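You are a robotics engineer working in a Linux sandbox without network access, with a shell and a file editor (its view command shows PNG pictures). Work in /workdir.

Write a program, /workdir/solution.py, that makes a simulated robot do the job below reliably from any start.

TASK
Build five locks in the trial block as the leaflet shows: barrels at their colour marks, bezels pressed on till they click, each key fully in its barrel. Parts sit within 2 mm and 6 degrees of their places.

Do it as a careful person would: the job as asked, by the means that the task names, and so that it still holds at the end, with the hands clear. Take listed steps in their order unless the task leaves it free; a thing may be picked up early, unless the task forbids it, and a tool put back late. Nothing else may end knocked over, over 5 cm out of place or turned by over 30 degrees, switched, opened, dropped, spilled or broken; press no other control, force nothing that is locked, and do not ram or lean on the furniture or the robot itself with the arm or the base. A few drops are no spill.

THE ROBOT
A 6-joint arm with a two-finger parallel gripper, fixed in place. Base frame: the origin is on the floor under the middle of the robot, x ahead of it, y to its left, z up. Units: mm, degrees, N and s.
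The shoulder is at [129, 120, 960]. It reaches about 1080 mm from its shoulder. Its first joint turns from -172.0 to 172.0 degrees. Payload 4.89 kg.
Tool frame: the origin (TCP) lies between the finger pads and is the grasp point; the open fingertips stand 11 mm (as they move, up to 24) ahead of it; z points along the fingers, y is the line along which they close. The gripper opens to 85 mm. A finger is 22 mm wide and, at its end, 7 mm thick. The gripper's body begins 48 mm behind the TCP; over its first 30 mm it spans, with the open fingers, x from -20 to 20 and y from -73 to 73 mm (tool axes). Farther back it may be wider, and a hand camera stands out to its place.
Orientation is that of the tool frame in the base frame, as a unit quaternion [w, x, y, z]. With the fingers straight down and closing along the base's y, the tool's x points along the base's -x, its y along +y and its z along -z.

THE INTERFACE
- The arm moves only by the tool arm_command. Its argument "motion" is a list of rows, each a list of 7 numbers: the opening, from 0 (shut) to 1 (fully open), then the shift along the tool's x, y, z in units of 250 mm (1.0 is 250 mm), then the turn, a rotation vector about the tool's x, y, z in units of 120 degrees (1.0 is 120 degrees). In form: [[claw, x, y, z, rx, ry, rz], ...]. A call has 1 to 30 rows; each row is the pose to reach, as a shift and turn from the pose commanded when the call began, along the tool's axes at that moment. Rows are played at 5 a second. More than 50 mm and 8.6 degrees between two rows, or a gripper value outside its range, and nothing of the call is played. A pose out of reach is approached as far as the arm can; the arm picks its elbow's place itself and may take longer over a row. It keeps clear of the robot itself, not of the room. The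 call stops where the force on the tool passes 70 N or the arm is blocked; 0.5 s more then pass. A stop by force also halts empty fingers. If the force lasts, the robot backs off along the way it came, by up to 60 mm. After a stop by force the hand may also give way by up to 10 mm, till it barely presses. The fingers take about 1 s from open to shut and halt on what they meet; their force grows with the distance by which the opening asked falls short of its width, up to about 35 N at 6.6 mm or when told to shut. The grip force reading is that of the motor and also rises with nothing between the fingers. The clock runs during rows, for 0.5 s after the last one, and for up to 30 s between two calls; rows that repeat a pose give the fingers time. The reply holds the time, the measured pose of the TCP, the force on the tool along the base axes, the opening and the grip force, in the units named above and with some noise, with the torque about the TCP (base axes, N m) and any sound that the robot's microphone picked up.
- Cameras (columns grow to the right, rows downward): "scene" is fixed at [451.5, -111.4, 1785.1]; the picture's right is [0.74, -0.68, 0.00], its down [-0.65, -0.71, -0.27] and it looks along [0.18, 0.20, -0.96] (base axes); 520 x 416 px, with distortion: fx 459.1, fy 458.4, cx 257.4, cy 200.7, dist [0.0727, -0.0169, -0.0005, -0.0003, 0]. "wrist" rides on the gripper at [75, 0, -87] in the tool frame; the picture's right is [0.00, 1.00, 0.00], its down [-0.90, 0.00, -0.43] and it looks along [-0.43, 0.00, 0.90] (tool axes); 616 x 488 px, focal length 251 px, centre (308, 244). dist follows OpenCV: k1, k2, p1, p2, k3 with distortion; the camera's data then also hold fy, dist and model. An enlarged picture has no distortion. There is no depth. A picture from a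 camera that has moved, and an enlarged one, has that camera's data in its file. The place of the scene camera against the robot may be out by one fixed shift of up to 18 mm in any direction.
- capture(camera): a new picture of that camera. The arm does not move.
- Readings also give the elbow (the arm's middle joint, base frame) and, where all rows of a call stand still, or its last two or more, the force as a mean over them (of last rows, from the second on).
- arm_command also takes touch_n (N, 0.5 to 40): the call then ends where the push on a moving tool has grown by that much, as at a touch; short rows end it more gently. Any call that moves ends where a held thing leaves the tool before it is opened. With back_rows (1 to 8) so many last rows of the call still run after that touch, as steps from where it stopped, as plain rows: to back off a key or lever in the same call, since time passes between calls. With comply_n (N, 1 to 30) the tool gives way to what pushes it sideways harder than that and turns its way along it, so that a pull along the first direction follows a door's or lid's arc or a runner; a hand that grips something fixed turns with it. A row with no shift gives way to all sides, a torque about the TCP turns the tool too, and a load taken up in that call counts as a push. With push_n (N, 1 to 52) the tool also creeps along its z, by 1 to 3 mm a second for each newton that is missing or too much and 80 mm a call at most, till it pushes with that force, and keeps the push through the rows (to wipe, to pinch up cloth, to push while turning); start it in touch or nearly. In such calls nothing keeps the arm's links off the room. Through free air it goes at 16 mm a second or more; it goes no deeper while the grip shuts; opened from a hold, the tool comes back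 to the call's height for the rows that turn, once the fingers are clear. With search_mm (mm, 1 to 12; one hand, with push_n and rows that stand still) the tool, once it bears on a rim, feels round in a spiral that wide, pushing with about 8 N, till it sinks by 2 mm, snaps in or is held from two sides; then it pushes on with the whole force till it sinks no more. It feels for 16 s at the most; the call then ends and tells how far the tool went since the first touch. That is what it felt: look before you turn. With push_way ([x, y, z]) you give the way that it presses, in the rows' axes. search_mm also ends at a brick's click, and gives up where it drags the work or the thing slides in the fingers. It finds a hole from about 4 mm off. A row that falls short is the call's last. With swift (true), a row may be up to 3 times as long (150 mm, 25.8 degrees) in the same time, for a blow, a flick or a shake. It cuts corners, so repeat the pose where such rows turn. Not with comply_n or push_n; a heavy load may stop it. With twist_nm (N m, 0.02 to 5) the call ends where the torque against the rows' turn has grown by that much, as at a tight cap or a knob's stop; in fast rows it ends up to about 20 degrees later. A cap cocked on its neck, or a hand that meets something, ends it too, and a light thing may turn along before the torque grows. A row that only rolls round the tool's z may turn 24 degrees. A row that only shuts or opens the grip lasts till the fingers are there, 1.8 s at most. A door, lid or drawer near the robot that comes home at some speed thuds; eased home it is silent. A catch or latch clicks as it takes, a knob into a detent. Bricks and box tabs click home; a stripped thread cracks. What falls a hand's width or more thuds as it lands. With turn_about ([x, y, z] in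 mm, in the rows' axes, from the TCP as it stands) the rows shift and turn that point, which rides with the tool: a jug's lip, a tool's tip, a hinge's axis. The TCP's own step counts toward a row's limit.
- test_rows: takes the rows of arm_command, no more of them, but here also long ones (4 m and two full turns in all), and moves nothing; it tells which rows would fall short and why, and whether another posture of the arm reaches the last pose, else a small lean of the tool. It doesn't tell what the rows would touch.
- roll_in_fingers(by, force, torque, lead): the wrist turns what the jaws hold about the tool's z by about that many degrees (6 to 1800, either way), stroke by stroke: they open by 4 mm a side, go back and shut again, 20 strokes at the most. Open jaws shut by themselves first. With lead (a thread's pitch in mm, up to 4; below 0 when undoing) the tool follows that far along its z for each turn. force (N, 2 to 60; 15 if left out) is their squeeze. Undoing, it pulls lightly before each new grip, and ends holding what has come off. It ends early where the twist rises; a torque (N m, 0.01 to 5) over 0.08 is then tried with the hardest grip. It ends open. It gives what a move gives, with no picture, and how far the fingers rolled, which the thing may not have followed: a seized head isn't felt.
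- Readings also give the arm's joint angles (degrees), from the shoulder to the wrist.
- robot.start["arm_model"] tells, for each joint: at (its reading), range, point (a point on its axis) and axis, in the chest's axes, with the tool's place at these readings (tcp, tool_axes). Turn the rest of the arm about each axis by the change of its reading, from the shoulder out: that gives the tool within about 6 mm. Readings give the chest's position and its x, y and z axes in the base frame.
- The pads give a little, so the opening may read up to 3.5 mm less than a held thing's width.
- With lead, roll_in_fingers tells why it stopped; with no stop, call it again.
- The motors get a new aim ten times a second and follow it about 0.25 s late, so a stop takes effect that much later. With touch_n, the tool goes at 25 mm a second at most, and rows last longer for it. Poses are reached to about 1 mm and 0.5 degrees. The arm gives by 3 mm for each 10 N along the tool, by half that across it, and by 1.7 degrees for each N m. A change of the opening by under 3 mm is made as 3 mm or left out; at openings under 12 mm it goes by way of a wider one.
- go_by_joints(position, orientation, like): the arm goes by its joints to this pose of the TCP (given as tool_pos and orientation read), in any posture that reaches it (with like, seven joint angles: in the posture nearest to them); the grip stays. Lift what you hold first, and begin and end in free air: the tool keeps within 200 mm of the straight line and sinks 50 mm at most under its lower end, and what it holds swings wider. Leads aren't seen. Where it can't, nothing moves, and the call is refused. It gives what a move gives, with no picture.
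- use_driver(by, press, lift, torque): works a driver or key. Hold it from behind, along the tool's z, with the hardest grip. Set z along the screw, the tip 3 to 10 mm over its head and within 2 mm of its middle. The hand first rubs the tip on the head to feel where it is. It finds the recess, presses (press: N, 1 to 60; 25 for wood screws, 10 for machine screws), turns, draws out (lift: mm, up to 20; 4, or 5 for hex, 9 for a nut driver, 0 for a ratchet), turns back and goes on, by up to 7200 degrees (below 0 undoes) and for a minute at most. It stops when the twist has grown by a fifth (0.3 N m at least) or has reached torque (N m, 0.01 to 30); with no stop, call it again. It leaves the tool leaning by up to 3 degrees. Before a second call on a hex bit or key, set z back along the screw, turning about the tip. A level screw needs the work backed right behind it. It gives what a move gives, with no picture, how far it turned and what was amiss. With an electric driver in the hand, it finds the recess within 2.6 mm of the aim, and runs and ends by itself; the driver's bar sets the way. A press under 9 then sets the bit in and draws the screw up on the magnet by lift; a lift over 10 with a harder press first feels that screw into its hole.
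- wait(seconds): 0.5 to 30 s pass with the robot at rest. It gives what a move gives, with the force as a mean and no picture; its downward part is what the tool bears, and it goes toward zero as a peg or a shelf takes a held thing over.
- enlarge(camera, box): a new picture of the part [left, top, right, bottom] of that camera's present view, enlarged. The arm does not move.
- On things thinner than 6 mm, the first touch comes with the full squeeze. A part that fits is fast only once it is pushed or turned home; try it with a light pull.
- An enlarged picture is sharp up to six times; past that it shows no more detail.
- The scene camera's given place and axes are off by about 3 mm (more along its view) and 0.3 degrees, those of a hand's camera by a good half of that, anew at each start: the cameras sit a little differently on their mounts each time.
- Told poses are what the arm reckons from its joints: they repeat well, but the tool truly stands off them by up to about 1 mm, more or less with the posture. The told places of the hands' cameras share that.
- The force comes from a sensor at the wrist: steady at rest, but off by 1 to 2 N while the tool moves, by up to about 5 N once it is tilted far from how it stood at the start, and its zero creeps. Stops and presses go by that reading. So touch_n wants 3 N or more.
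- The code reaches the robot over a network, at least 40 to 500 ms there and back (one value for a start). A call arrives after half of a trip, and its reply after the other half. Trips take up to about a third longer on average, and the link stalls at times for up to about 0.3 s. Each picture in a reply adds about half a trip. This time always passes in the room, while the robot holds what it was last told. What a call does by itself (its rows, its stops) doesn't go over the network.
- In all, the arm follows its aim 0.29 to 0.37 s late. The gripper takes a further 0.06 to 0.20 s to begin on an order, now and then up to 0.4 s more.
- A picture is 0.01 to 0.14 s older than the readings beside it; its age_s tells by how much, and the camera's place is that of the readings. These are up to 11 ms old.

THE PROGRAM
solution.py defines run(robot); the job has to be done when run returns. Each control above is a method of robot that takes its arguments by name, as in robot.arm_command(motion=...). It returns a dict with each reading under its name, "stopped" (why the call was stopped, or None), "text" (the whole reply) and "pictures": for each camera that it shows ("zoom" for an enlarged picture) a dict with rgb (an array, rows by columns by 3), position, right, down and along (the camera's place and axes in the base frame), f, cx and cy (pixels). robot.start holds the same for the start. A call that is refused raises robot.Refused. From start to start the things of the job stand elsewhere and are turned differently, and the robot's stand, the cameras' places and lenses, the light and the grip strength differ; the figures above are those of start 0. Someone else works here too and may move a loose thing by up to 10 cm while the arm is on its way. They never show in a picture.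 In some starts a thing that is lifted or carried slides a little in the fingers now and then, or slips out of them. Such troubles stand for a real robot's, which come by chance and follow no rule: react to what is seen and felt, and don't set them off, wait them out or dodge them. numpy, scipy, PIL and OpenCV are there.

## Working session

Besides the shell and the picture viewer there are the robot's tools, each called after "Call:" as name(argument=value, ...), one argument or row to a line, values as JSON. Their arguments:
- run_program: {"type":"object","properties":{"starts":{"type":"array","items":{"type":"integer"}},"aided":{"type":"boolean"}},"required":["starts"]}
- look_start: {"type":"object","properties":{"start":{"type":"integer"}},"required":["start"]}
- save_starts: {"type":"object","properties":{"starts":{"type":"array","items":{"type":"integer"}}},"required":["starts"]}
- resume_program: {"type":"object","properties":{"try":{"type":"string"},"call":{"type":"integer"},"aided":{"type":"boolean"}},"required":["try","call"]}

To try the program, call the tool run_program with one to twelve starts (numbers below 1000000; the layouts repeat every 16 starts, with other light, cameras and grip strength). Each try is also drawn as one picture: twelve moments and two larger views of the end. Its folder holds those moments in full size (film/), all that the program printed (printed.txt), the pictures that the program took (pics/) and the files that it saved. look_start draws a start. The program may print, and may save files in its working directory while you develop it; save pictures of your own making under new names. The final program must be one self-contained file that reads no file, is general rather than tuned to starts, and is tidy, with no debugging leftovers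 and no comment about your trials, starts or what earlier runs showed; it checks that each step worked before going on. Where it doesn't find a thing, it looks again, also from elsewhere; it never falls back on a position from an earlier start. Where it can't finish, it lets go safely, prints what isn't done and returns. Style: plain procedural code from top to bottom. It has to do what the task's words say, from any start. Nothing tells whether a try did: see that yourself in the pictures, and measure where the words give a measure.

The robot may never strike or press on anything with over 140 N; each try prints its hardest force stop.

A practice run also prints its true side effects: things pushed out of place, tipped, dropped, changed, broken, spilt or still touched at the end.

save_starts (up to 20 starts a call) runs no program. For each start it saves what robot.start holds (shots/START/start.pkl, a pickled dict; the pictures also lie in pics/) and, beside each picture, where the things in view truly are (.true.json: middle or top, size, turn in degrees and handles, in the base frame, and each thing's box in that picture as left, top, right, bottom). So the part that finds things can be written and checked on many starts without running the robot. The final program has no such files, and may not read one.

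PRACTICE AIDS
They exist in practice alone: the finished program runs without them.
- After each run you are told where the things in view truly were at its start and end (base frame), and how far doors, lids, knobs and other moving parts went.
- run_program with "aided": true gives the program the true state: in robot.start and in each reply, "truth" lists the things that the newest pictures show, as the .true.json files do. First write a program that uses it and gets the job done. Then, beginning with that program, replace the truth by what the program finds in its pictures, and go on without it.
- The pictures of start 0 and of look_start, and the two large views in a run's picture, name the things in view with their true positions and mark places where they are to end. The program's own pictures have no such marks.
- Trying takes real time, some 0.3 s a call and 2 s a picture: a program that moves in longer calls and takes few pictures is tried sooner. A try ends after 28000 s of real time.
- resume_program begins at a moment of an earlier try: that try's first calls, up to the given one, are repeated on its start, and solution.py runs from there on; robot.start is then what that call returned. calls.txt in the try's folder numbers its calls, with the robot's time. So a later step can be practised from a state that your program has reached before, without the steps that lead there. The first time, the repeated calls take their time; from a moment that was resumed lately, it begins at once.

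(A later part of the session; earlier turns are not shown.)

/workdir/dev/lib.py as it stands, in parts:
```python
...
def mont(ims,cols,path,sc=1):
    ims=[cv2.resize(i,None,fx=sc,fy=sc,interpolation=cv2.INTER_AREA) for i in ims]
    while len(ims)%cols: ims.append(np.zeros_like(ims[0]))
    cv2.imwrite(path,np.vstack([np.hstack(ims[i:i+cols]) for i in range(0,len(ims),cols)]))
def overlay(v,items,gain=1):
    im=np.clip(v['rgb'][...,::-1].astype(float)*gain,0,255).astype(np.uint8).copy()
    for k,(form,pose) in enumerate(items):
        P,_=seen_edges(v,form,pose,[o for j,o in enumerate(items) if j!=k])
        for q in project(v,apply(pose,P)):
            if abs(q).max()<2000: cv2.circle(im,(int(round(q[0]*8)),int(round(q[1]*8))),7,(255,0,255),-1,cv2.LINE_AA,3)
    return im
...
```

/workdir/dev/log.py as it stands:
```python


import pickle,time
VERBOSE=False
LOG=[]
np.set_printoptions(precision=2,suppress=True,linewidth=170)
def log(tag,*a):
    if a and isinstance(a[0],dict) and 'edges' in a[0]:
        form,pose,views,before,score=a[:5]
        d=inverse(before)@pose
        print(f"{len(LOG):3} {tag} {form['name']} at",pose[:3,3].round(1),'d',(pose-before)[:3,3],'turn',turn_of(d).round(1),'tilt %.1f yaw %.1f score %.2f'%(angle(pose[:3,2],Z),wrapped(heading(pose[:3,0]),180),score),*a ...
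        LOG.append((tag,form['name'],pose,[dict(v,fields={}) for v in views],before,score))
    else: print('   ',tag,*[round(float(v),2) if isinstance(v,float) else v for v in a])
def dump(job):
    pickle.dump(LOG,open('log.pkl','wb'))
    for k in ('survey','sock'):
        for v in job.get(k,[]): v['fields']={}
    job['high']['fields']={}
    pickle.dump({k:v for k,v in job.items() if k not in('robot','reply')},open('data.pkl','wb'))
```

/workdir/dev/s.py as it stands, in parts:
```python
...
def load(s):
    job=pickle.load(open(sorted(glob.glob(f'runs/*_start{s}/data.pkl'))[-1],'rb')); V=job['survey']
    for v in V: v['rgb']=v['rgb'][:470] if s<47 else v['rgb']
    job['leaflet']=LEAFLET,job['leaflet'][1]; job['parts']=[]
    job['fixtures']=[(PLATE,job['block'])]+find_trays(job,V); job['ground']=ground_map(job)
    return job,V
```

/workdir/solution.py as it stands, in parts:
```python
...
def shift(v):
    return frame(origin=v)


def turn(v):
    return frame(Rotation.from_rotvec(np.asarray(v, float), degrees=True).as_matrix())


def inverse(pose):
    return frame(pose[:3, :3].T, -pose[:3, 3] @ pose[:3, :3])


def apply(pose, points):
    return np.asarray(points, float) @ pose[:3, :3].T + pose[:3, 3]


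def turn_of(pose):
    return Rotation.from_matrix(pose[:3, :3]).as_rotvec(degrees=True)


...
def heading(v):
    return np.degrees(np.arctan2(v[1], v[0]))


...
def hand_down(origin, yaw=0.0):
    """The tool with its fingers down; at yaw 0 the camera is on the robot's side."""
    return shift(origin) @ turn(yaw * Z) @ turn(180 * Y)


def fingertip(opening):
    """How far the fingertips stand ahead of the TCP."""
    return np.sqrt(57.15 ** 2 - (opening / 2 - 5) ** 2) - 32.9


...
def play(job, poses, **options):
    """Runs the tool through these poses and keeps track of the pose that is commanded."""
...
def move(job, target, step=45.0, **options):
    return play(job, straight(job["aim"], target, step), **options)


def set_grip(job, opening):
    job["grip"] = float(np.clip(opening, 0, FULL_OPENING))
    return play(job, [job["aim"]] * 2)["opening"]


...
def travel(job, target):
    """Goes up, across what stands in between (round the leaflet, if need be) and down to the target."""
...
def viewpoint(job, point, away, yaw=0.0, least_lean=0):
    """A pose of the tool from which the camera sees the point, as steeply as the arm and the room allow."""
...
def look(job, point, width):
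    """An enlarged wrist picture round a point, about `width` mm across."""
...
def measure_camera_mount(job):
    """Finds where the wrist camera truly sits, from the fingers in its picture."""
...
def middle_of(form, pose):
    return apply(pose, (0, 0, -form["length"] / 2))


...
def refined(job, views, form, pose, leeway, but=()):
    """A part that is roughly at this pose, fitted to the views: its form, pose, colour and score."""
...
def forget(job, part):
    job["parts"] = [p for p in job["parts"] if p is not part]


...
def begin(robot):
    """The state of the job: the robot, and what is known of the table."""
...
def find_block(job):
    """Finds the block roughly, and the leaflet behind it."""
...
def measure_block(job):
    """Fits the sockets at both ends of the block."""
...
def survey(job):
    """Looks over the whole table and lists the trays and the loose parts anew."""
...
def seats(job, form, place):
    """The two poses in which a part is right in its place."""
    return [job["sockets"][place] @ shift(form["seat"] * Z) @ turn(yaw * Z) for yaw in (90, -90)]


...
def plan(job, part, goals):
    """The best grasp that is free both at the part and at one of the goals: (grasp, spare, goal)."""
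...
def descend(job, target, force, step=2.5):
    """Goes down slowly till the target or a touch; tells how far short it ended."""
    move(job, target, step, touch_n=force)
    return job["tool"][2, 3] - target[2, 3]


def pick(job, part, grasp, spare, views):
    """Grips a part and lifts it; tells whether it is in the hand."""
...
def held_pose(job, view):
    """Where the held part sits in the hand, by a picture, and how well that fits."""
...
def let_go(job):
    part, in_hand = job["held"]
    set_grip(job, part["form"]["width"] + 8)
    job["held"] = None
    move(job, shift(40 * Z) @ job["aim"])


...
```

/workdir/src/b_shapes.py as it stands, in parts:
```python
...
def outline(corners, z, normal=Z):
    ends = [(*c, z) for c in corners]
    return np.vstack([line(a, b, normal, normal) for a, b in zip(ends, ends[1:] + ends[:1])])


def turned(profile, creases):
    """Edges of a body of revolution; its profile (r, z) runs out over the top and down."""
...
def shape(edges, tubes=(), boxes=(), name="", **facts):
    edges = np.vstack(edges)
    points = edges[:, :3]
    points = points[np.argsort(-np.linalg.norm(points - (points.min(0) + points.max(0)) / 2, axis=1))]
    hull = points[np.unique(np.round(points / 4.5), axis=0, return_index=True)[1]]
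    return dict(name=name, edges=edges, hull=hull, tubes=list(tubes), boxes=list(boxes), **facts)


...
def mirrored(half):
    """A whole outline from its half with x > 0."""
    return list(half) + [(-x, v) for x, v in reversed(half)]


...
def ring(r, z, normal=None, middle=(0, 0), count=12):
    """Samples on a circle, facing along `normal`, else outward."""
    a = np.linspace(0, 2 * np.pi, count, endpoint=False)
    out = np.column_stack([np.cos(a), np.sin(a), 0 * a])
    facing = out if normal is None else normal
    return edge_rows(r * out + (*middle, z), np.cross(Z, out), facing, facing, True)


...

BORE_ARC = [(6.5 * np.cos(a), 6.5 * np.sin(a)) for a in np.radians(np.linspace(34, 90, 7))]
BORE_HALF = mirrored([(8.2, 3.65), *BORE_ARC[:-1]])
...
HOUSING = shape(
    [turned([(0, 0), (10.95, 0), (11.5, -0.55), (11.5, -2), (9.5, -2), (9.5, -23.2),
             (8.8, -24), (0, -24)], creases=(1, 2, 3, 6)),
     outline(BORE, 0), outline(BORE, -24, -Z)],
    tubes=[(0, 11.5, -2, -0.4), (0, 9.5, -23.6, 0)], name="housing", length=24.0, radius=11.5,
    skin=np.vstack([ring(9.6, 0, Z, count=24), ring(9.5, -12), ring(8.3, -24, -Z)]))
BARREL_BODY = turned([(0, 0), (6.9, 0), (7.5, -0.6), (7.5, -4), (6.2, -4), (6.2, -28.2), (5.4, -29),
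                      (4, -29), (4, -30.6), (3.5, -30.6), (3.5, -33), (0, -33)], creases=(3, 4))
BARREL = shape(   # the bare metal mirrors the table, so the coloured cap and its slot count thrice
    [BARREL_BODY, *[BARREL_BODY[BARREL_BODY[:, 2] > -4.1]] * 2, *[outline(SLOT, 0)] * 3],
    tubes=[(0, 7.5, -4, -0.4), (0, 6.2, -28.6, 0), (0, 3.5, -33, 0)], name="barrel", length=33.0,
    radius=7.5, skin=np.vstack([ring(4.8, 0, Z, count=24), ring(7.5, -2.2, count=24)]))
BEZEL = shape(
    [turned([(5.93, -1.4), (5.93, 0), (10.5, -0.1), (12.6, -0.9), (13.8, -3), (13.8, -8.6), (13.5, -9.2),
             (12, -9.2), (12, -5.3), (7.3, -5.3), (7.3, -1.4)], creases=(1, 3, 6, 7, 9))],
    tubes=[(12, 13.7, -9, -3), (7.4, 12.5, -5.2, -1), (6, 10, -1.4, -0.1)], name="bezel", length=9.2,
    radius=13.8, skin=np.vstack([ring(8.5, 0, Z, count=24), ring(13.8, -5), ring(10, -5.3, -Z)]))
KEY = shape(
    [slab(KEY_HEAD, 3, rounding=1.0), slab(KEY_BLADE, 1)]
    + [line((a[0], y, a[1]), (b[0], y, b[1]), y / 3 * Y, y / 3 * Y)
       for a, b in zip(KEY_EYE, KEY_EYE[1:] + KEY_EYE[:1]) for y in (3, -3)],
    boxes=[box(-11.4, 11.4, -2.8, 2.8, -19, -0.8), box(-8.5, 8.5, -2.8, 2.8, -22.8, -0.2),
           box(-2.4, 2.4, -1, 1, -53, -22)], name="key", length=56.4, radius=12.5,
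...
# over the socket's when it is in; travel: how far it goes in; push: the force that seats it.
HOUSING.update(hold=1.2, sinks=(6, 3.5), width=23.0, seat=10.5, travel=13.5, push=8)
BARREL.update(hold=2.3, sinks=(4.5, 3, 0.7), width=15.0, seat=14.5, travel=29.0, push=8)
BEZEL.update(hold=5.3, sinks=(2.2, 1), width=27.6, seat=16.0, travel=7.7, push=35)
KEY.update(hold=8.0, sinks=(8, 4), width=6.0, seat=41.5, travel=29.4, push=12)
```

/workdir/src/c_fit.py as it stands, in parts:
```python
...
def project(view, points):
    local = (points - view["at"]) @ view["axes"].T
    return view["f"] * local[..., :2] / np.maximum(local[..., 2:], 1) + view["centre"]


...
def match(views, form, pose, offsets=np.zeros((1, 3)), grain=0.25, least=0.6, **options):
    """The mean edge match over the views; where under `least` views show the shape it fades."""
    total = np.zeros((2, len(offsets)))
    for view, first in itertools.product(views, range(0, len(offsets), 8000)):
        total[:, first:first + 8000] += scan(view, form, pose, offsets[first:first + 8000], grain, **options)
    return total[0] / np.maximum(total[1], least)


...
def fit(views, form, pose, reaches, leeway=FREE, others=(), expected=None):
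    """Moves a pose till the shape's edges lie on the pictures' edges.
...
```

```bash
cd /workdir; python3 - <<'E'
s=open('src/b_shapes.py').read()
s=s.replace("seat=10.5, travel=13.5","seat=9.0, travel=15.0").replace("seat=14.5, travel=29.0","seat=13.0, travel=29.0").replace("seat=16.0, travel=7.7","seat=14.5, travel=7.7").replace("seat=41.5, travel=29.4","seat=40.0, travel=29.4")
open('src/b_shapes.py','w').write(s)
E
cat > dev/main_x2.py <<'E'

def heard(job):
    return [l for l in job['reply']['text'].split('\n') if 'heard' in l or 'sank' in l or 'search' in l]
def ramp(job,ref,forces):
    for f in forces:
        r=play(job,[job['aim']]*5,push_n=f)
        print('      push',f,'d',(job['tool']-ref)[:3,3],'F',r['ft_force'],'open',r['opening'],r['stopped'] or '',heard(job) or '', 't',r['time_s'])
def one(job,form,place,spin=0,off=(0,0,0),forces=(),after=None):
    colour=job['colours'][place] if form in (BARREL,KEY) else 'grey'
    part=min((p for p in job['parts'] if p['form'] is form and p['colour']==colour and p['place'] is None),key=lambda p:np.linalg.norm(p['pose'][:3,3]-job['block'][:3,3]))
    c=middle_of(form,part['pose']); travel(job,viewpoint(job,c,200)); views=[look(job,c,120)]
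    s=refined(job,views,form,part['pose'],(2,2,.2,.5,.5,10),[part]); part['pose']=s['pose']
    goals=[g@turn(spin*Z) for g in seats(job,form,place)]
    grasp,spare,goal=plan(job,part,lambda g:goals)
    pick(job,part,grasp,spare,views)
    part, in_hand = job["held"]
    hover = shift((form["travel"] + 20) * Z) @ goal
    travel(job, hover @ inverse(in_hand))
    view = look(job, apply(hover, (0, 0, -form["length"] / 2 - 10)), 85)
    now, score = held_pose(job, view)
    log("held", form, view["tool"] @ now, [view], view["tool"] @ in_hand, score)
    tool = shift(off)@goal @ inverse(now)
    move(job, shift((form["travel"] + 4) * Z) @ tool)
    print('    above',(job['tool']-tool)[:3,3])
    left=descend(job, shift(2*Z)@tool, 4, 2)
    print('    down',(job['tool']-tool)[:3,3],job['reply']['ft_force'],job['reply']['stopped'],heard(job))
    if left>4:
        r=play(job,[job['aim']]*3,push_n=8,search_mm=3); print(r['text'][:400]); print('    searched',(job['tool']-tool)[:3,3],r['ft_force'],heard(job),r['time_s'])
    ramp(job,tool,forces)
    if after: after(job,tool)
    let_go(job)
    print('    let go',heard(job))
    s=see(job,form,goal); s['place']=place; job['parts'].append(s); return s
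def see(job,form,goal):
    views=[]
    for lean in (0,30):
        travel(job,viewpoint(job,goal[:3,3],175,least_lean=lean)); views.append(look(job,goal[:3,3],60))
    s=refined(job,views,form,goal,(.5,.5,3,1,1,10)); log('seated',form,s['pose'],views,goal,s['score']); return s
def pull(job,tool):
    for dz in (1.5,1.5,2):
        r=move(job,shift(dz*Z)@job['aim']); print('      pull',(job['tool']-tool)[:3,3],r['ft_force'],heard(job))
    ramp(job,tool,(6,12))
def twist(job,tool):
    for a in (4,4,-8):
        r=move(job,job['aim']@turn(a*Z)); print('      twist',turn_of(inverse(tool)@job['tool']),r['moment'],heard(job))
def run(robot):
    job=begin(robot)
    try:
        find_block(job); measure_camera_mount(job); set_grip(job,85); measure_block(job); survey(job)
        print(job['block'][:3,3],heading(job['block'][:3,0]))
        for pl in (1,3): one(job,HOUSING,pl,forces=(4,8,15) if pl==1 else (4,))
        one(job,BARREL,1,forces=(4,8,15)); one(job,BARREL,3,10,forces=(4,))
        one(job,BEZEL,1,forces=(4,8,12,16,20,24,28,32,36),after=twist)
        b=one(job,BEZEL,3,forces=(4,))
        job['grip']=0; tool=hand_down(b['pose'][:3,3]+fingertip(0)*Z); travel(job,shift(25*Z)@tool); descend(job,tool,4); ramp(job,tool,(4,8,12,16,20,24,28,32,36)); move(job,shift(40*Z)@tool); set_grip(job,60)
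        forget(job,b); s=see(job,BEZEL,seats(job,BEZEL,3)[0]); s['place']=3; job['parts'].append(s)
        one(job,KEY,1,off=(1.0,0,0),forces=(3,5,8,12,16,22),after=pull)
        one(job,KEY,3,forces=(3,5,8,12,16),after=twist)
    finally: dump(job)
E
cat src/*.py dev/log.py dev/main_x2.py > solution.py
```

```text
(no output)
```

Call:
run_program(
  starts=[52],
)

```text
start 52: the program ran to its end; ended at 370 s after 249 calls; force stops 0; side effects: none; picture: runs/014_start52/film.png
truly, at the start (base frame, mm): lock housing middle [561.0, 9.0, 752.0], turned 66.0 degrees; red barrel middle [578.0, -88.0, 756.0], turned 128.0 degrees; lock housing middle [551.0, -210.0, 752.0], turned 153.0 degrees; yellow barrel middle [630.0, 231.0, 756.0], turned 129.0 degrees; lock housing middle [775.0, 72.0, 752.0], turned -110.0 degrees; green barrel middle [664.0, -119.0, 764.0], turned 76.0 degrees; lock housing middle [700.0, 216.0, 752.0], turned -158.0 degrees; blue barrel middle [635.0, 5.0, 764.0], turned -90.0 degrees; lock housing middle [585.0, -132.0, 752.0], turned 18.0 degrees; white barrel middle [692.0, 171.0, 756.0], turned 61.0 degrees; chrome bezel middle [697.0, -165.0, 745.0], turned -165.0 degrees; red trial key middle [699.0, -333.0, 776.0], turned -95.0 degrees; chrome bezel middle [622.0, -302.0, 753.0], turned -122.0 degrees; yellow trial key middle [691.0, -433.0, 776.0], turned -95.0 degrees; chrome bezel middle [562.0, -355.0, 745.0], turned -170.0 degrees; green trial key middle [703.0, -283.0, 776.0], turned -95.0 degrees
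truly, at the end (base frame, mm): lock housing middle [561.0, 9.0, 752.0], turned 66.0 degrees; red barrel middle [572.0, -61.0, 747.0], turned -169.0 degrees; yellow barrel middle [815.0, -104.0, 771.0], turned 90.0 degrees; lock housing middle [700.0, 216.0, 752.0], turned -158.0 degrees; blue barrel middle [815.0, -216.0, 768.0], turned -90.0 degrees; lock housing middle [557.0, -103.0, 750.0], turned -29.0 degrees; white barrel middle [692.0, 171.0, 756.0], turned 61.0 degrees; chrome bezel middle [816.0, -216.0, 781.0], turned -72.0 degrees; red trial key middle [699.0, -333.0, 776.0], turned -95.0 degrees; chrome bezel middle [815.0, -104.0, 784.0], turned 157.0 degrees; yellow trial key middle [815.0, -104.0, 786.0], turned 90.0 degrees; chrome bezel middle [562.0, -355.0, 745.0], turned -170.0 degrees; green trial key middle [703.0, -283.0, 776.0], turned -95.0 degrees; chrome bezel middle [625.0, -377.0, 753.0], turned -95.0 degrees; blue trial key middle [815.0, -216.0, 784.0], turned 90.0 degrees; chrome bezel middle [621.0, -426.0, 753.0], turned -95.0 degrees
 1.0, 3.9] open 6.1   t 303.5
      push 8 d [-0.44 -0.37 -1.1 ] F [-1.9, 1.4, 9.3] open 6.1   t 305.3
      push 12 d [-0.24 -0.37 -1.2 ] F [-2.2, 1.9, 12.9] open 6.1   t 307.0
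      push 16 d [ 0.36 -0.37 -1.4 ] F [-2.8, 2.1, 17.2] open 6.1   t 308.8
      push 22 d [ 0.46 -0.57 -1.4 ] F [-3.9, 2.2, 23.1] open 6.4   t 310.5
      pull [ 0.16 -0.67 -1.4 ] [-2.8, 2.2, 18.6] []
      pull [ 0.26 -0.67 -1.4 ] [-3.0, 2.0, 17.4] []
      pull [ 0.26 -0.67 -1.4 ] [-2.4, 1.6, 13.2] []
      push 6 d [ 0.16 -0.67 -1.3 ] F [-1.0, 1.1, 6.2] open 6.1   t 315.0
      push 12 d [ 0.16 -0.67 -1.4 ] F [-2.5, 1.5, 11.3] open 6.1   t 316.7
    let go []
 21 seated key at [ 814.9 -216.3  811.7] d [-0.21 -0.41 -1.52] turn [-0.  -0.9  0.4] tilt 0.9 yaw -89.6 score 0.69
 22 pregrasp key at [ 690.6 -433.6  804.2] d [-0.03  0.01  0.2 ] turn [ 0.1  0.1 -0.1] tilt 1.2 yaw 85.3 score 0.60
    grip 0.55 6.1 [0.0, 0.5, -0.4]
 23 held key at [ 813.7 -103.6  863.4] d [-0.43 -0.31  0.49] turn [-0.3  1.5 -0. ] tilt 1.5 yaw -89.9 score 0.34
    above [-0.46  0.06 32.87]
    down [-0.36 -0.14 25.87] [-0.4, 0.3, 0.1] stopped in row 6: the force on the tool changed by as much as was asked; the commanded pose now lies on the row's line, as far along as the tool got []
time_s: 350.0
tool_pos: [813.0, -103.2, 828.8]
orientation: [0.015, 0.705, 0.709, -0.001]
ft_force: [0.4, 0.5, -0.5]
mean force: [-0.03, 0.9, 4.66]
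moment: [-0.05, 0.0, 0.02]
opening: 6.1
grip_force: 22.4
joint angles: [-17.7, 45.1, 0.0, 74.2, 120.8, 90.9, 72.0]
elbow: [348.8, -85.1, 1260.1]
joints allow a turn about the tool's z of: [100.0, -240.0]
the tool went since the first touch: [-1.5, 0.4,
    searched [-1.86  0.16  7.27] [0.4, 0.5, -0.5] ['stopped in row 3: it sank and bears again, or is held from two sides; the commanded pose is now the measured one'] 350.0
      push 3 d [-1.66  0.16  6.87] F [-0.1, 0.6, 3.1] open 6.1   t 351.7
      push 5 d [-1.46  0.06  6.27] F [-0.6, 1.1, 4.7] open 6.1   t 353.5
      push 8 d [-1.06  0.06  3.17] F [-0.4, 0.8, 5.1] open 6.1   t 355.3
      push 12 d [-0.76  0.16  0.87] F [-3.4, 1.1, 12.4] open 6.1  ['heard: snap'] t 357.0
      push 16 d [-0.76  0.16  0.77] F [-1.6, 1.5, 14.4] open 6.1   t 358.7
      twist [-1.08  0.47  3.71] [0.0, 0.23, 0.05] []
      twist [-0.69  0.46  7.92] [0.1, 0.18, 0.05] []
      twist [-0.98  0.65 -0.1 ] [0.01, 0.14, 0.02] []
    let go []
 24 seated key at [ 814.8 -104.   813.4] d [-0.24 -0.14  0.08] turn [-0.  -1.   0.5] tilt 1.0 yaw -89.4 score 0.69
```

```bash
cd /workdir; cut -c1-210 runs/014_start52/printed.txt | sed 's/; the commanded pose.*got//' | head -120
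```

```text
[ 815.04 -159.88  739.27] 0.046122336194571296
  0 pregrasp housing at [ 585.5 -132.5  763.7] d [0.43 0.17 0.25] turn [ 0.4  2.  -0.9] tilt 2.8 yaw 17.0 score 0.71
    grip -0.31 22.1 [0.1, -0.3, 0.3]
  1 held housing at [ 617.8 -144.4  818.4] d [ 0.01  0.01 -0.  ] turn [-0. -0. -0.] tilt 2.4 yaw 27.4 score 0.00
    above [ 0.37 -0.42 18.58]
    down [ 0.07 -0.22  1.78] [0.0, -0.2, -0.2] None []
      push 4 d [ 0.17 -0.22 -2.42] F [-1.2, 1.4, 7.0] open 0.0   t 94.9
      push 8 d [ 0.17 -0.22 -2.42] F [-1.4, 1.5, 7.8] open 0.0   t 96.6
      push 15 d [ 0.17 -0.22 -2.52] F [-3.5, 2.4, 15.1] open 0.0   t 98.4
    let go []
  2 seated housing at [ 814.9 -215.6  781.6] d [-0.17  0.28 -0.67] turn [0.6 0.3 2.5] tilt 0.6 yaw -87.4 score 0.08
  3 pregrasp housing at [774.9  71.7 763.8] d [0.14 0.1  0.64] turn [-1.2  0.1 -0.1] tilt 2.1 yaw 70.0 score 0.71
    grip 0.02 22.4 [0.3, 0.1, -0.2]
  4 held housing at [ 815.5 -103.6  816.4] d [ 0.75  0.32 -0.81] turn [0.5 0.6 0. ] tilt 0.8 yaw 90.0 score 0.73
    above [-0.16  0.18 18.81]
    down [0.04 0.18 2.21] [0.1, -0.6, -0.3] None []
      push 4 d [ 0.94  0.08 -0.39] F [0.7, 0.3, 4.6] open 22.4   t 122.2
    let go []
  5 seated housing at [ 814.9 -104.2  782.5] d [-0.11 -0.35  0.26] turn [-1.3  0.5 -0.2] tilt 1.4 yaw 89.9 score 0.77
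  6 pregrasp barrel at [634.8   5.  782. ] d [0.05 0.03 0.29] turn [ 0.1  0.6 -0. ] tilt 0.5 yaw 90.0 score 0.86
    grip 0.52 14.7 [0.1, 0.0, -0.2]
  7 held barrel at [ 816.9 -216.7  831.7] d [ 2.16 -0.08 -3.33] turn [ 1.9 -0.3  0.3] tilt 1.7 yaw -90.0 score 0.69
    above [-0.29 -0.48 32.35]
    down [-0.19  0.22  2.15] [0.3, -0.1, -0.3] None []
      push 4 d [-0.29 -0.08 -3.85] F [2.0, 0.4, 2.0] open 14.7   t 147.1
      push 8 d [-0.09 -0.18 -3.95] F [-0.4, 1.2, 8.1] open 14.7   t 148.8
      push 15 d [ 0.71 -0.58 -6.15] F [-0.3, 0.3, 12.0] open 14.7   t 150.6
    let go []
  8 seated barrel at [ 815.1 -216.2  784.4] d [ 0.04 -0.35 -1.84] turn [ 2.2  0.2 -0.1] tilt 2.2 yaw 89.9 score 0.85
  9 pregrasp barrel at [629.7 230.8 772.2] d [-0.03  0.09 -0.08] turn [-0.6 -0.2  0.6] tilt 0.9 yaw -50.2 score 0.80
    grip 0.54 14.7 [0.2, 0.1, -0.5]
 10 held barrel at [ 817.8 -104.   834.1] d [ 2.05 -0.21 -2.07] turn [ 2.5 -0.3 -0.6] tilt 2.2 yaw -80.4 score 0.81
    above [ 0.39  1.13 33.02]
    down [ 0.29 -0.37  1.92] [1.0, -0.1, -0.8] None []
      push 4 d [ 0.59 -0.47  0.92] F [2.6, 0.0, 3.1] open 14.7   t 176.8
    let go []
 11 seated barrel at [ 814.8 -104.1  786.2] d [-0.16 -0.26 -0.11] turn [ 1.1 -0.   0.1] tilt 1.1 yaw -79.9 score 0.83
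 12 pregrasp bezel at [ 696.9 -165.3  749.4] d [-0.03 -0.02 -0.34] turn [-0.2 -0.2 -1.2] tilt 0.4 yaw -0.4 score 0.70
    grip 0.23 25.3 [-0.1, 0.0, 2.6]
 13 held bezel at [ 814.4 -216.8  814.2] d [-0.6  -0.24  0.56] turn [0.6 1.  0.1] tilt 1.0 yaw 89.6 score 0.61
    above [-0.62  0.32 11.78]
    down [0.18 0.32 2.48] [0.1, 0.0, -0.3] None []
      push 4 d [-0.22 -0.08 -1.12] F [-0.6, -0.7, 5.8] open 25.3   t 201.5
      push 8 d [-0.12 -0.18 -1.12] F [-1.5, 0.3, 8.1] open 25.3   t 203.3
      push 12 d [ 0.08 -0.28 -1.22] F [-2.0, 0.8, 11.3] open 25.3   t 205.0
      push 16 d [ 0.18 -0.18 -1.22] F [-2.7, 0.9, 15.1] open 25.3   t 206.8
      push 20 d [ 0.18 -0.28 -1.42] F [-2.7, 1.6, 20.3] open 25.3   t 208.5
      push 24 d [ 0.58 -0.18 -1.52] F [-2.8, 1.9, 24.2] open 25.3   t 210.2
      push 28 d [ 1.28 -0.18 -1.62] F [-4.8, 1.6, 27.9] open 25.3   t 211.9
      push 32 d [ 1.28 -0.48 -1.72] F [-5.0, 3.1, 31.6] open 25.3   t 213.7
      push 36 d [ 1.48 -0.38 -1.82] F [-6.0, 3.9, 37.3] open 25.3   t 215.4
      twist [ 0.06 -0.41  3.58] [0.14, 0.27, 0.03] []
      twist [ 0.08 -0.05  7.57] [0.08, 0.36, 0.02] []
      twist [-0.12 -0.33 -0.08] [0.13, 0.37, 0.0] []
    let go []
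 14 seated bezel at [ 815.6 -216.   787.1] d [ 0.48 -0.08 -0.71] turn [ 3.6  0.7 -2.5] tilt 3.7 yaw 87.6 score 0.73
 15 pregrasp bezel at [ 621.6 -301.9  758.2] d [0.08 0.11 0.47] turn [-0.1 -0.1 -2.4] tilt 0.3 yaw -8.7 score 0.69
    grip 0.52 27.2 [0.4, 0.2, -0.1]
 16 held bezel at [ 815.5 -104.4  816.1] d [-0.16 -0.47  0.15] turn [-0.3  0.8 -0. ] tilt 0.9 yaw -89.9 score 0.55
    above [-0.02  0.11 11.39]
    down [-0.22 -0.29  2.99] [-0.1, 0.5, 1.7] None []
      push 4 d [-0.22 -0.29  2.89] F [-0.1, 0.8, 3.9] open 27.2   t 243.4
    let go []
 17 seated bezel at [ 815.3 -104.1  789.8] d [ 0.26 -0.25  2.01] turn [-0.1 -0.2  0.2] tilt 0.2 yaw -89.7 score 0.77
      push 4 d [ 0.54  0.13 -0.71] F [-0.6, -0.1, 3.9] open 0.0   t 256.1
      push 8 d [ 0.64  0.03 -0.81] F [-1.6, 0.0, 7.8] open 0.0   t 257.8
      push 12 d [ 0.74  0.03 -0.91] F [-2.4, 0.8, 11.5] open 0.0   t 259.5
      push 16 d [ 0.64 -0.27 -1.01] F [-4.3, 1.1, 17.5] open 0.0   t 261.3
      push 20 d [ 0.44 -0.27 -1.91] F [-4.1, 0.8, 19.4] open 0.0  ['heard: snap'] t 263.0
      push 24 d [ 0.64 -0.37 -2.01] F [-5.9, 1.3, 23.1] open 0.0   t 264.7
      push 28 d [ 0.74 -0.37 -2.01] F [-6.4, 1.8, 27.0] open 0.0   t 266.5
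      push 32 d [ 0.74 -0.37 -2.11] F [-7.7, 2.3, 30.9] open 0.0   t 268.2
      push 36 d [ 0.64 -0.37 -2.11] F [-6.0, 2.2, 34.7] open 0.0   t 269.9
 18 seated bezel at [ 815.2 -104.2  788.3] d [ 0.25 -0.34  0.49] turn [-0.2  0.2 -1.2] tilt 0.3 yaw 88.8 score 0.80
 19 pregrasp key at [ 706.3 -234.2  804.6] d [-0.15 -0.03  0.63] turn [-0.1 -0.5 -0.2] tilt 1.1 yaw 85.3 score 0.69
    grip 0.71 6.1 [0.4, 0.5, -0.3]
 20 held key at [ 815.1 -216.2  863.2] d [-0.22 -0.36  0.19] turn [ 0.3 -0.4  0.2] tilt 0.6 yaw -89.9 score 0.47
    above [ 0.16 -0.27 33.5 ]
    down [-1.04 -0.17 10.8 ] [-0.1, 0.3, -1.1] stopped in row 14: the force on the tool changed by as much as was asked []
time_s: 300.1
tool_pos: [815.5, -216.0, 820.3]
orientation: [-0.005, 0.706, 0.708, 0.004]
ft_force: [-0.3, 0.5, 0.2]
mean force: [-0.82, 0.27, 4.61]
moment: [-0.01, 0.01, 0.04]
opening: 6.1
grip_force: 22.8
joint angles: [-26.0, 49.6, 0.0, 66.5, 115.7, 89.4, 63.9]
elbow: [354.1, -135.1, 1236.0]
joints allow a turn about the tool's z of: [110.0, -240.0]
the tool went since the first touch: [-0.1, 0
    searched [-0.64 -0.27 -0.9 ] [-0.3, 0.5, 0.2] ['heard: snap', 'stopped in row 3: it sank and bears again, or is held from two sides; the commanded pose is now the measured one'] 300.1
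      push 3 d [-0.64 -0.37 -0.9 ] F [-0.6, 0.9, 3.5] open 6.1   t 301.8
      push 5 d [-0.64 -0.37 -1.  ] F [-0.7, 1.0, 3.9] open 6.1   t 303.5
      push 8 d [-0.44 -0.37 -1.1 ] F [-1.9, 1.4, 9.3] open 6.1   t 305.3
      push 12 d [-0.24 -0.37 -1.2 ] F [-2.2, 1.9, 12.9] open 6.1   t 307.0
      push 16 d [ 0.36 -0.37 -1.4 ] F [-2.8, 2.1, 17.2] open 6.1   t 308.8
      push 22 d [ 0.46 -0.57 -1.4 ] F [-3.9, 2.2, 23.1] open 6.4   t 310.5
      pull [ 0.16 -0.67 -1.4 ] [-2.8, 2.2, 18.6] []
      pull [ 0.26 -0.67 -1.4 ] [-3.0, 2.0, 17.4] []
      pull [ 0.26 -0.67 -1.4 ] [-2.4, 1.6, 13.2] []
      push 6 d [ 0.16 -0.67 -1.3 ] F [-1.0, 1.1, 6.2] open 6.1   t 315.0
      push 12 d [ 0.16 -0.67 -1.4 ] F [-2.5, 1.5, 11.3] open 6.1   t 316.7
    let go []
 21 seated key at [ 814.9 -216.3  811.7] d [-0.21 -0.41 -1.52] turn [-0.  -0.9  0.4] tilt 0.9 yaw -89.6 score 0.69
 22 pregrasp key at [ 690.6 -433.6  804.2] d [-0.03  0.01  0.2 ] turn [ 0.1  0.1 -0.1] tilt 1.2 yaw 85.3 score 0.60
    grip 0.55 6.1 [0.0, 0.5, -0.4]
 23 held key at [ 813.7 -103.6  863.4] d [-0.43 -0.31  0.49] turn [-0.3  1.5 -0. ] tilt 1.5 yaw -89.9 score 0.34
    above [-0.46  0.06 32.87]
    down [-0.36 -0.14 25.87] [-0.4, 0.3, 0.1] stopped in row 6: the force on the tool changed by as much as was asked []
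time_s: 350.0
tool_pos: [813.0, -103.2, 828.8]
orientation: [0.015, 0.705, 0.709, -0.001]
ft_force: [0.4, 0.5, -0.5]
mean force: [-0.03, 0.9, 4.66]
moment: [-0.05, 0.0, 0.02]
opening: 6.1
grip_force: 22.4
joint angles: [-17.7, 45.1, 0.0, 74.2, 120.8, 90.9, 72.0]
elbow: [348.8, -85.1, 1260.1]
```

View /workdir/runs/014_start52/film.png

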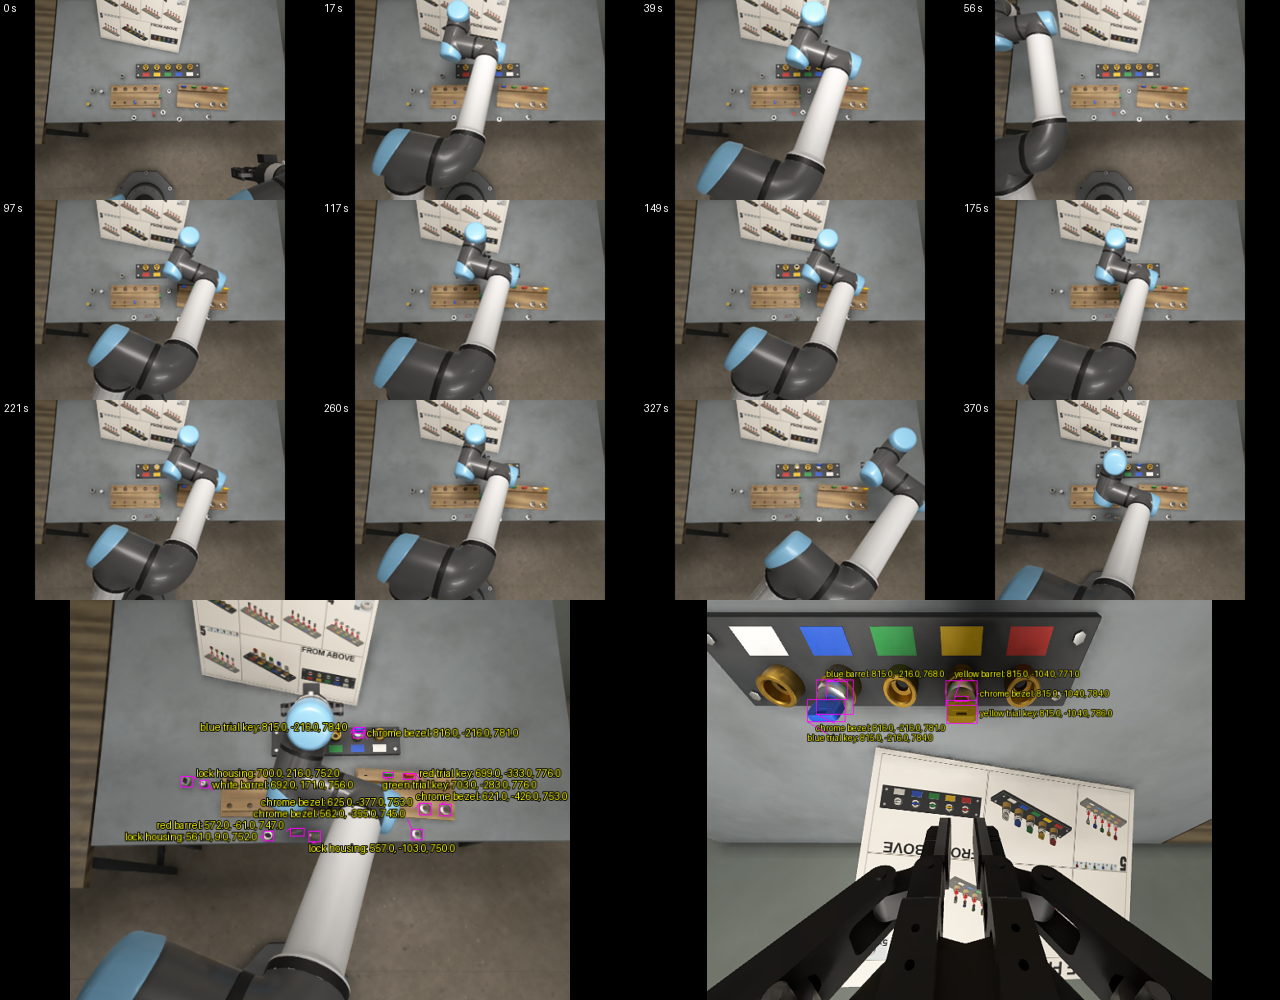

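```bash
cd /workdir
sed -n 50,64p runs/014_start52/calls.txt | cut -c1-260; cat > dev/t24.py <<'E'
exec(open('/workdir/dev/lib.py').read())
L=pickle.load(open('runs/014_start52/log.pkl','rb'))
ims=[]
for k in (7,10):
    tag,name,pose,views,before,score=L[k]; v=views[-1]; v['rgb']=np.uint8(255*(v['rgb']/255.)**.6)
    c=project(v,middle_of(BARREL,before)).astype(int)
    for im in (v['rgb'][...,::-1],overlay(v,[(BARREL,before)]),overlay(v,[(BARREL,pose)])):
        ims.append(cv2.getRectSubPix(np.ascontiguousarray(im),(200,260),(float(c[0]),float(c[1]))))
mont(ims,3,'pics/a.png',2)
E
OMP_NUM_THREADS=1 python3 dev/t24.py
```

```text
50 52.3 s enlarge
51 53.9 s arm_command
52 54.0 s enlarge
53 55.6 s arm_command
54 55.8 s enlarge
55 79.0 s arm_command
56 79.1 s enlarge
57 81.4 s arm_command
58 81.5 s enlarge
59 82.7 s arm_command
60 84.9 s arm_command
61 86.4 s arm_command
62 88.0 s arm_command
63 88.2 s enlarge
64 90.7 s arm_command
```

View /workdir/pics/a.png

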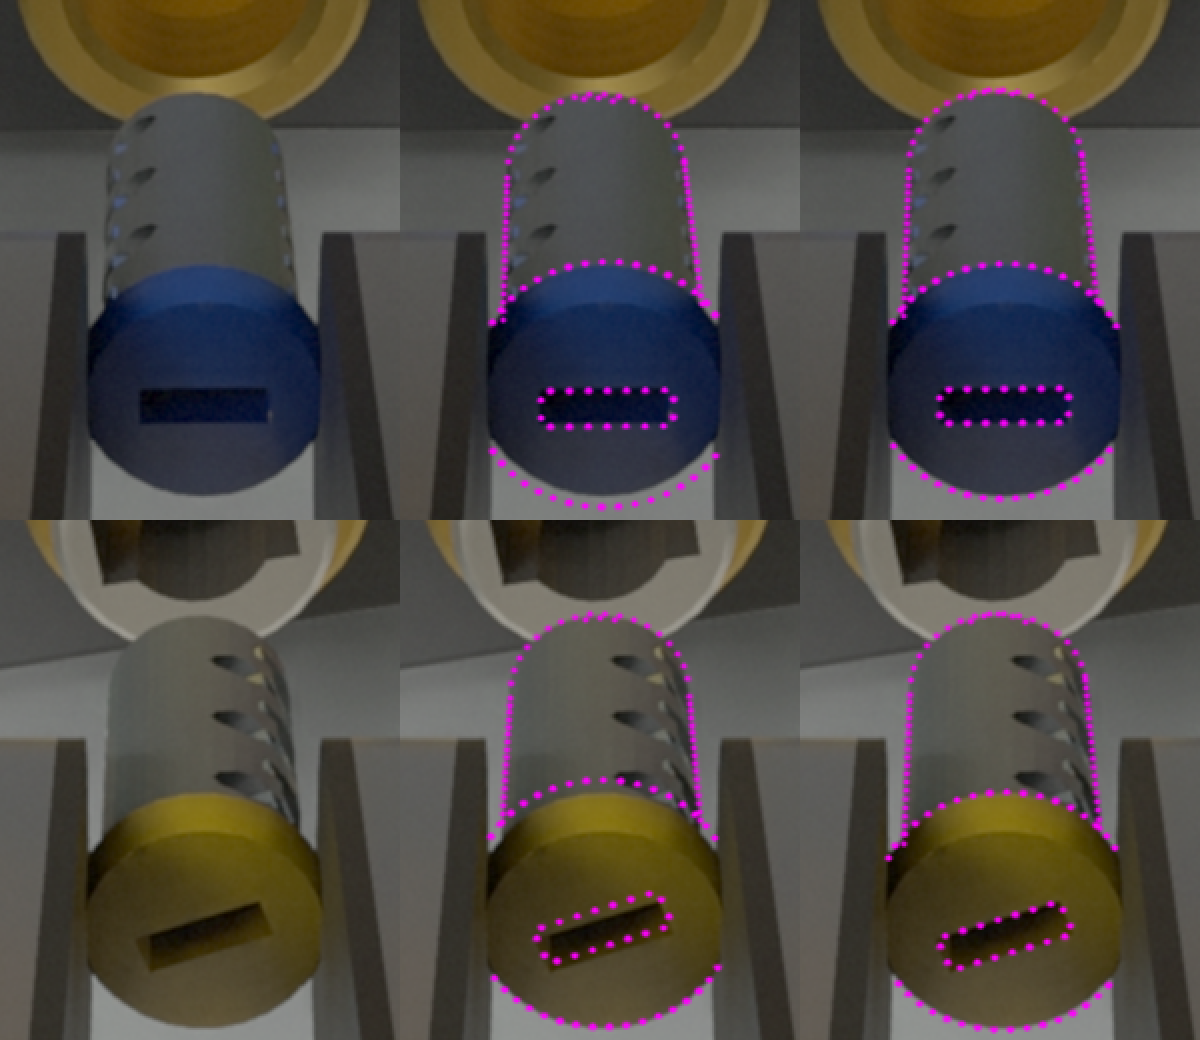

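```bash
cd /workdir; cat > dev/t25.py <<'E'
exec(open('/workdir/dev/lib.py').read())
from scipy.optimize import minimize
S=[]
for r in ('013_start36','014_start52'):
    for tag,name,pose,views,before,score in pickle.load(open(f'runs/{r}/log.pkl','rb')):
        if name=='barrel' and tag in('held','pregrasp'): S.append((tag,views,before if tag=='held' else pose))
def mk(p):
    rt,ch,rb,h,sx,sy,rbody=p
    body=turned([(0,0),(rt,0),(rb,-ch),(rb,-h),(rbody,-h),(rbody,-28.2),(5.4,-29),(4,-29),(4,-30.6),(3.5,-30.6),(3.5,-33),(0,-33)],creases=(1,3,4))
    slot=[(sx,sy),(-sx,sy),(-sx,-sy),(sx,-sy)]
    return shape([body,*[body[body[:,2]>-h-.1]]*2,*[outline(slot,0)]*3],tubes=[(0,rt,-h,0),(0,rb,-h,-ch),(0,rbody,-28.6,0),(0,3.5,-33,0)],name='barrel',length=33.)
def ev(p,v=False):
    f=mk(p); t=[]
    for tag,views,pose in S:
        q=fit(views,f,pose,(1,.5,.3,.2),(2,2,.25 if not v else 1,.3 if not v else 3,.3 if not v else 3,10))
        t.append(match(views,f,q,grain=.15)[0])
        if v: print(tag,(q-pose)[:3,3],turn_of(q@inverse(pose)),round(t[-1],2))
    return np.mean(t)
p=np.array([6.9,1.5,7.5,4,3.85,1.25,6.2]); best=ev(p); print(best)
for st in (.3,.15,.08):
    for k in range(7):
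        for sg in (1,-1):
            while True:
                q=p.copy(); q[k]+=sg*st*(3 if k==1 else 1)
                if not .1<q[1]<q[3]-.05: break
                s=ev(q)
                if s>best+.001: best,p=s,q
                else: break
    print(p,best)
ev(p,True)
E
OMP_NUM_THREADS=1 python3 dev/t25.py
```

```text
0.6566866002976894
[6.9  1.5  7.2  3.7  3.85 1.25 6.2 ] 0.7517030611634254
[6.9  0.6  7.2  3.85 3.85 1.25 6.2 ] 0.7671994343400002
[6.9  0.6  7.2  3.85 3.85 1.25 6.2 ] 0.7671994343400002
pregrasp [ 0.05 -0.22 -0.31] [ 0.58  0.36 -0.05] 0.8
held [ 0.26  0.08 -0.24] [-0.1  -0.84 -3.08] 0.73
pregrasp [-0.02 -0.2   0.63] [0.69 0.88 0.23] 0.86
held [ 0.72 -0.32  0.13] [0.3  1.48 0.55] 0.76
pregrasp [-0.1  -0.08  0.04] [-0.08  3.68 -0.18] 0.81
held [ 0.46 -0.13 -1.11] [ 0.2   0.32 -0.22] 0.73
pregrasp [-0.24  0.06  1.2 ] [-0.77  0.94 -2.07] 0.84
held [ 0.42 -0.01 -0.01] [-0.2   0.78  2.86] 0.75
```

```bash
cd /workdir; cat > dev/t26.py <<'E'
exec(open('/workdir/dev/lib.py').read())
S=[]
for r in ('013_start36','014_start52'):
    for tag,name,pose,views,before,score in pickle.load(open(f'runs/{r}/log.pkl','rb')):
        if name=='housing' and tag in('held','pregrasp') and score>.5:
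            q=pose.copy()
            q=shift(pose[:3,3])@turn(heading(pose[:3,0])*Z)
            if tag=='held': q[2,3]=before[2,3]
            else: q[2,3]=763.5
            S.append((tag,views,q))
def mk(p):
    rt,ch,rb,h,rbody,rbore,gx,gy,L=p
    a0=np.degrees(np.arcsin(gy/rbore))
    arc=[(rbore*np.cos(a),rbore*np.sin(a)) for a in np.radians(np.linspace(a0,90,7))]
    half=mirrored([(gx,gy),*arc[:-1]]); bore=half+[(-x,-y) for x,y in half]
    return shape([turned([(0,0),(rt,0),(rb,-ch),(rb,-h),(rbody,-h),(rbody,-L+.8),(rbody-.7,-L),(0,-L)],creases=(1,2,3,6)),outline(bore,0),outline(bore,-L,-Z)],tubes=[(0,rb,-h,-.4),(0,rbody,-L+.4,0)],name='housing',length=24.)
def ev(p,v=False):
    f=mk(p); t=[]
    for tag,views,pose in S:
        q=fit(views,f,pose,(1,.5,.3,.2),(2,2,.25 if not v else 1,.3 if not v else 3,.3 if not v else 3,10))
        t.append(match(views,f,q,grain=.15)[0])
        if v: print(tag,(q-pose)[:3,3],turn_of(q@inverse(pose)),round(t[-1],2))
    return np.mean(t)
p=np.array([10.95,.55,11.5,2,9.5,6.5,8.2,3.65,24]); best=ev(p,True); best=ev(p); print(best)
for st in (.3,.15,.08):
    for k in range(9):
        for sg in (1,-1):
            while True:
                q=p.copy(); q[k]+=sg*st
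                if not .1<q[1]<q[3]-.05: break
                s=ev(q)
                if s>best+.002: best,p=s,q
                else: break
    print(p,best)
ev(p,True)
E
OMP_NUM_THREADS=1 python3 dev/t26.py
```

```text
pregrasp [-0.05  0.03  1.1 ] [ 1.4   1.42 -0.06] 0.62
held [-0.02 -0.01 -0.61] [ 0.39 -0.63  0.8 ] 0.71
pregrasp [-0.13  0.06  1.18] [-0.34  0.49  0.09] 0.5
held [-0.45 -0.11  0.14] [ 0.4  -0.37 -0.04] 0.64
pregrasp [ 0.13 -0.1  -0.19] [0.3  0.47 0.57] 0.52
pregrasp [0.01 0.01 0.29] [0.02 0.63 0.1 ] 0.58
held [ 0.1   0.02 -0.89] [ 0.52 -0.37 -0.03] 0.7
0.5797654518059322
[10.65  0.55 11.5   2.    9.5   6.5   8.2   3.65 24.  ] 0.6582205763884953
[10.65  0.55 11.5   2.15  9.65  6.35  8.2   3.65 24.  ] 0.6740405985287258
[10.65  0.55 11.42  2.15  9.57  6.35  8.2   3.65 24.  ] 0.6870463447911399
pregrasp [-0.24  0.17  1.65] [0.33 0.27 0.38] 0.73
held [-0.41 -0.25  0.15] [ 0.67 -1.13  0.84] 0.83
pregrasp [-0.12 -0.11  1.02] [0.04 0.12 0.25] 0.56
held [-0.42 -0.09  0.08] [ 0.38 -0.67 -0.1 ] 0.82
pregrasp [-0.06  0.06  0.37] [-0.01  0.09  0.66] 0.58
pregrasp [-0.2  -0.01  0.73] [0.02 0.18 0.14] 0.67
held [-0.86 -0.17  0.49] [ 0.34 -1.53 -0.02] 0.75
```

```bash
cd /workdir; python3 - <<'E'
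s=open('src/b_shapes.py').read()
s=s.replace("[(0, 0), (10.95, 0), (11.5, -0.55), (11.5, -2), (9.5, -2), (9.5, -23.2),","[(0, 0), (10.7, 0), (11.45, -0.6), (11.45, -2.1), (9.55, -2.1), (9.55, -23.2),")
s=s.replace("tubes=[(0, 11.5, -2, -0.4), (0, 9.5, -23.6, 0)]","tubes=[(0, 11.4, -2, -0.6), (0, 9.5, -23.6, 0)]")
s=s.replace("(6.5 * np.cos(a), 6.5 * np.sin(a)) for a in np.radians(np.linspace(34, 90, 7))","(6.4 * np.cos(a), 6.4 * np.sin(a)) for a in np.radians(np.linspace(35, 90, 7))")
s=s.replace("(6.9, 0), (7.5, -0.6), (7.5, -4), (6.2, -4)","(6.9, 0), (7.2, -0.6), (7.2, -3.9), (6.2, -3.9)").replace("creases=(3, 4))","creases=(1, 3, 4))")
s=s.replace("tubes=[(0, 7.5, -4, -0.4), (0, 6.2, -28.6, 0)","tubes=[(0, 7.1, -3.9, -0.2), (0, 6.2, -28.6, 0)").replace("ring(7.5, -2.2, count=24)","ring(7.2, -2.2, count=24)")
open('src/b_shapes.py','w').write(s)
E
cat > dev/t24.py <<'E'
exec(open('/workdir/dev/lib.py').read())
ims=[]
for r,k in (('014_start52',20),('014_start52',23),('013_start36',27)):
    tag,name,pose,views,before,score=pickle.load(open(f'runs/{r}/log.pkl','rb'))[k]; v=views[-1]; v['rgb']=np.uint8(255*(v['rgb']/255.)**.6)
    c=project(v,middle_of(KEY,before)).astype(int)
    for im in (v['rgb'][...,::-1],overlay(v,[(KEY,before)]),overlay(v,[(KEY,pose)])):
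        ims.append(cv2.getRectSubPix(np.ascontiguousarray(im),(80,440),(float(c[0]),float(c[1]))))
mont(ims,9,'pics/a.png',2)
E
OMP_NUM_THREADS=1 python3 dev/t24.py
```

```text
(no output)
```

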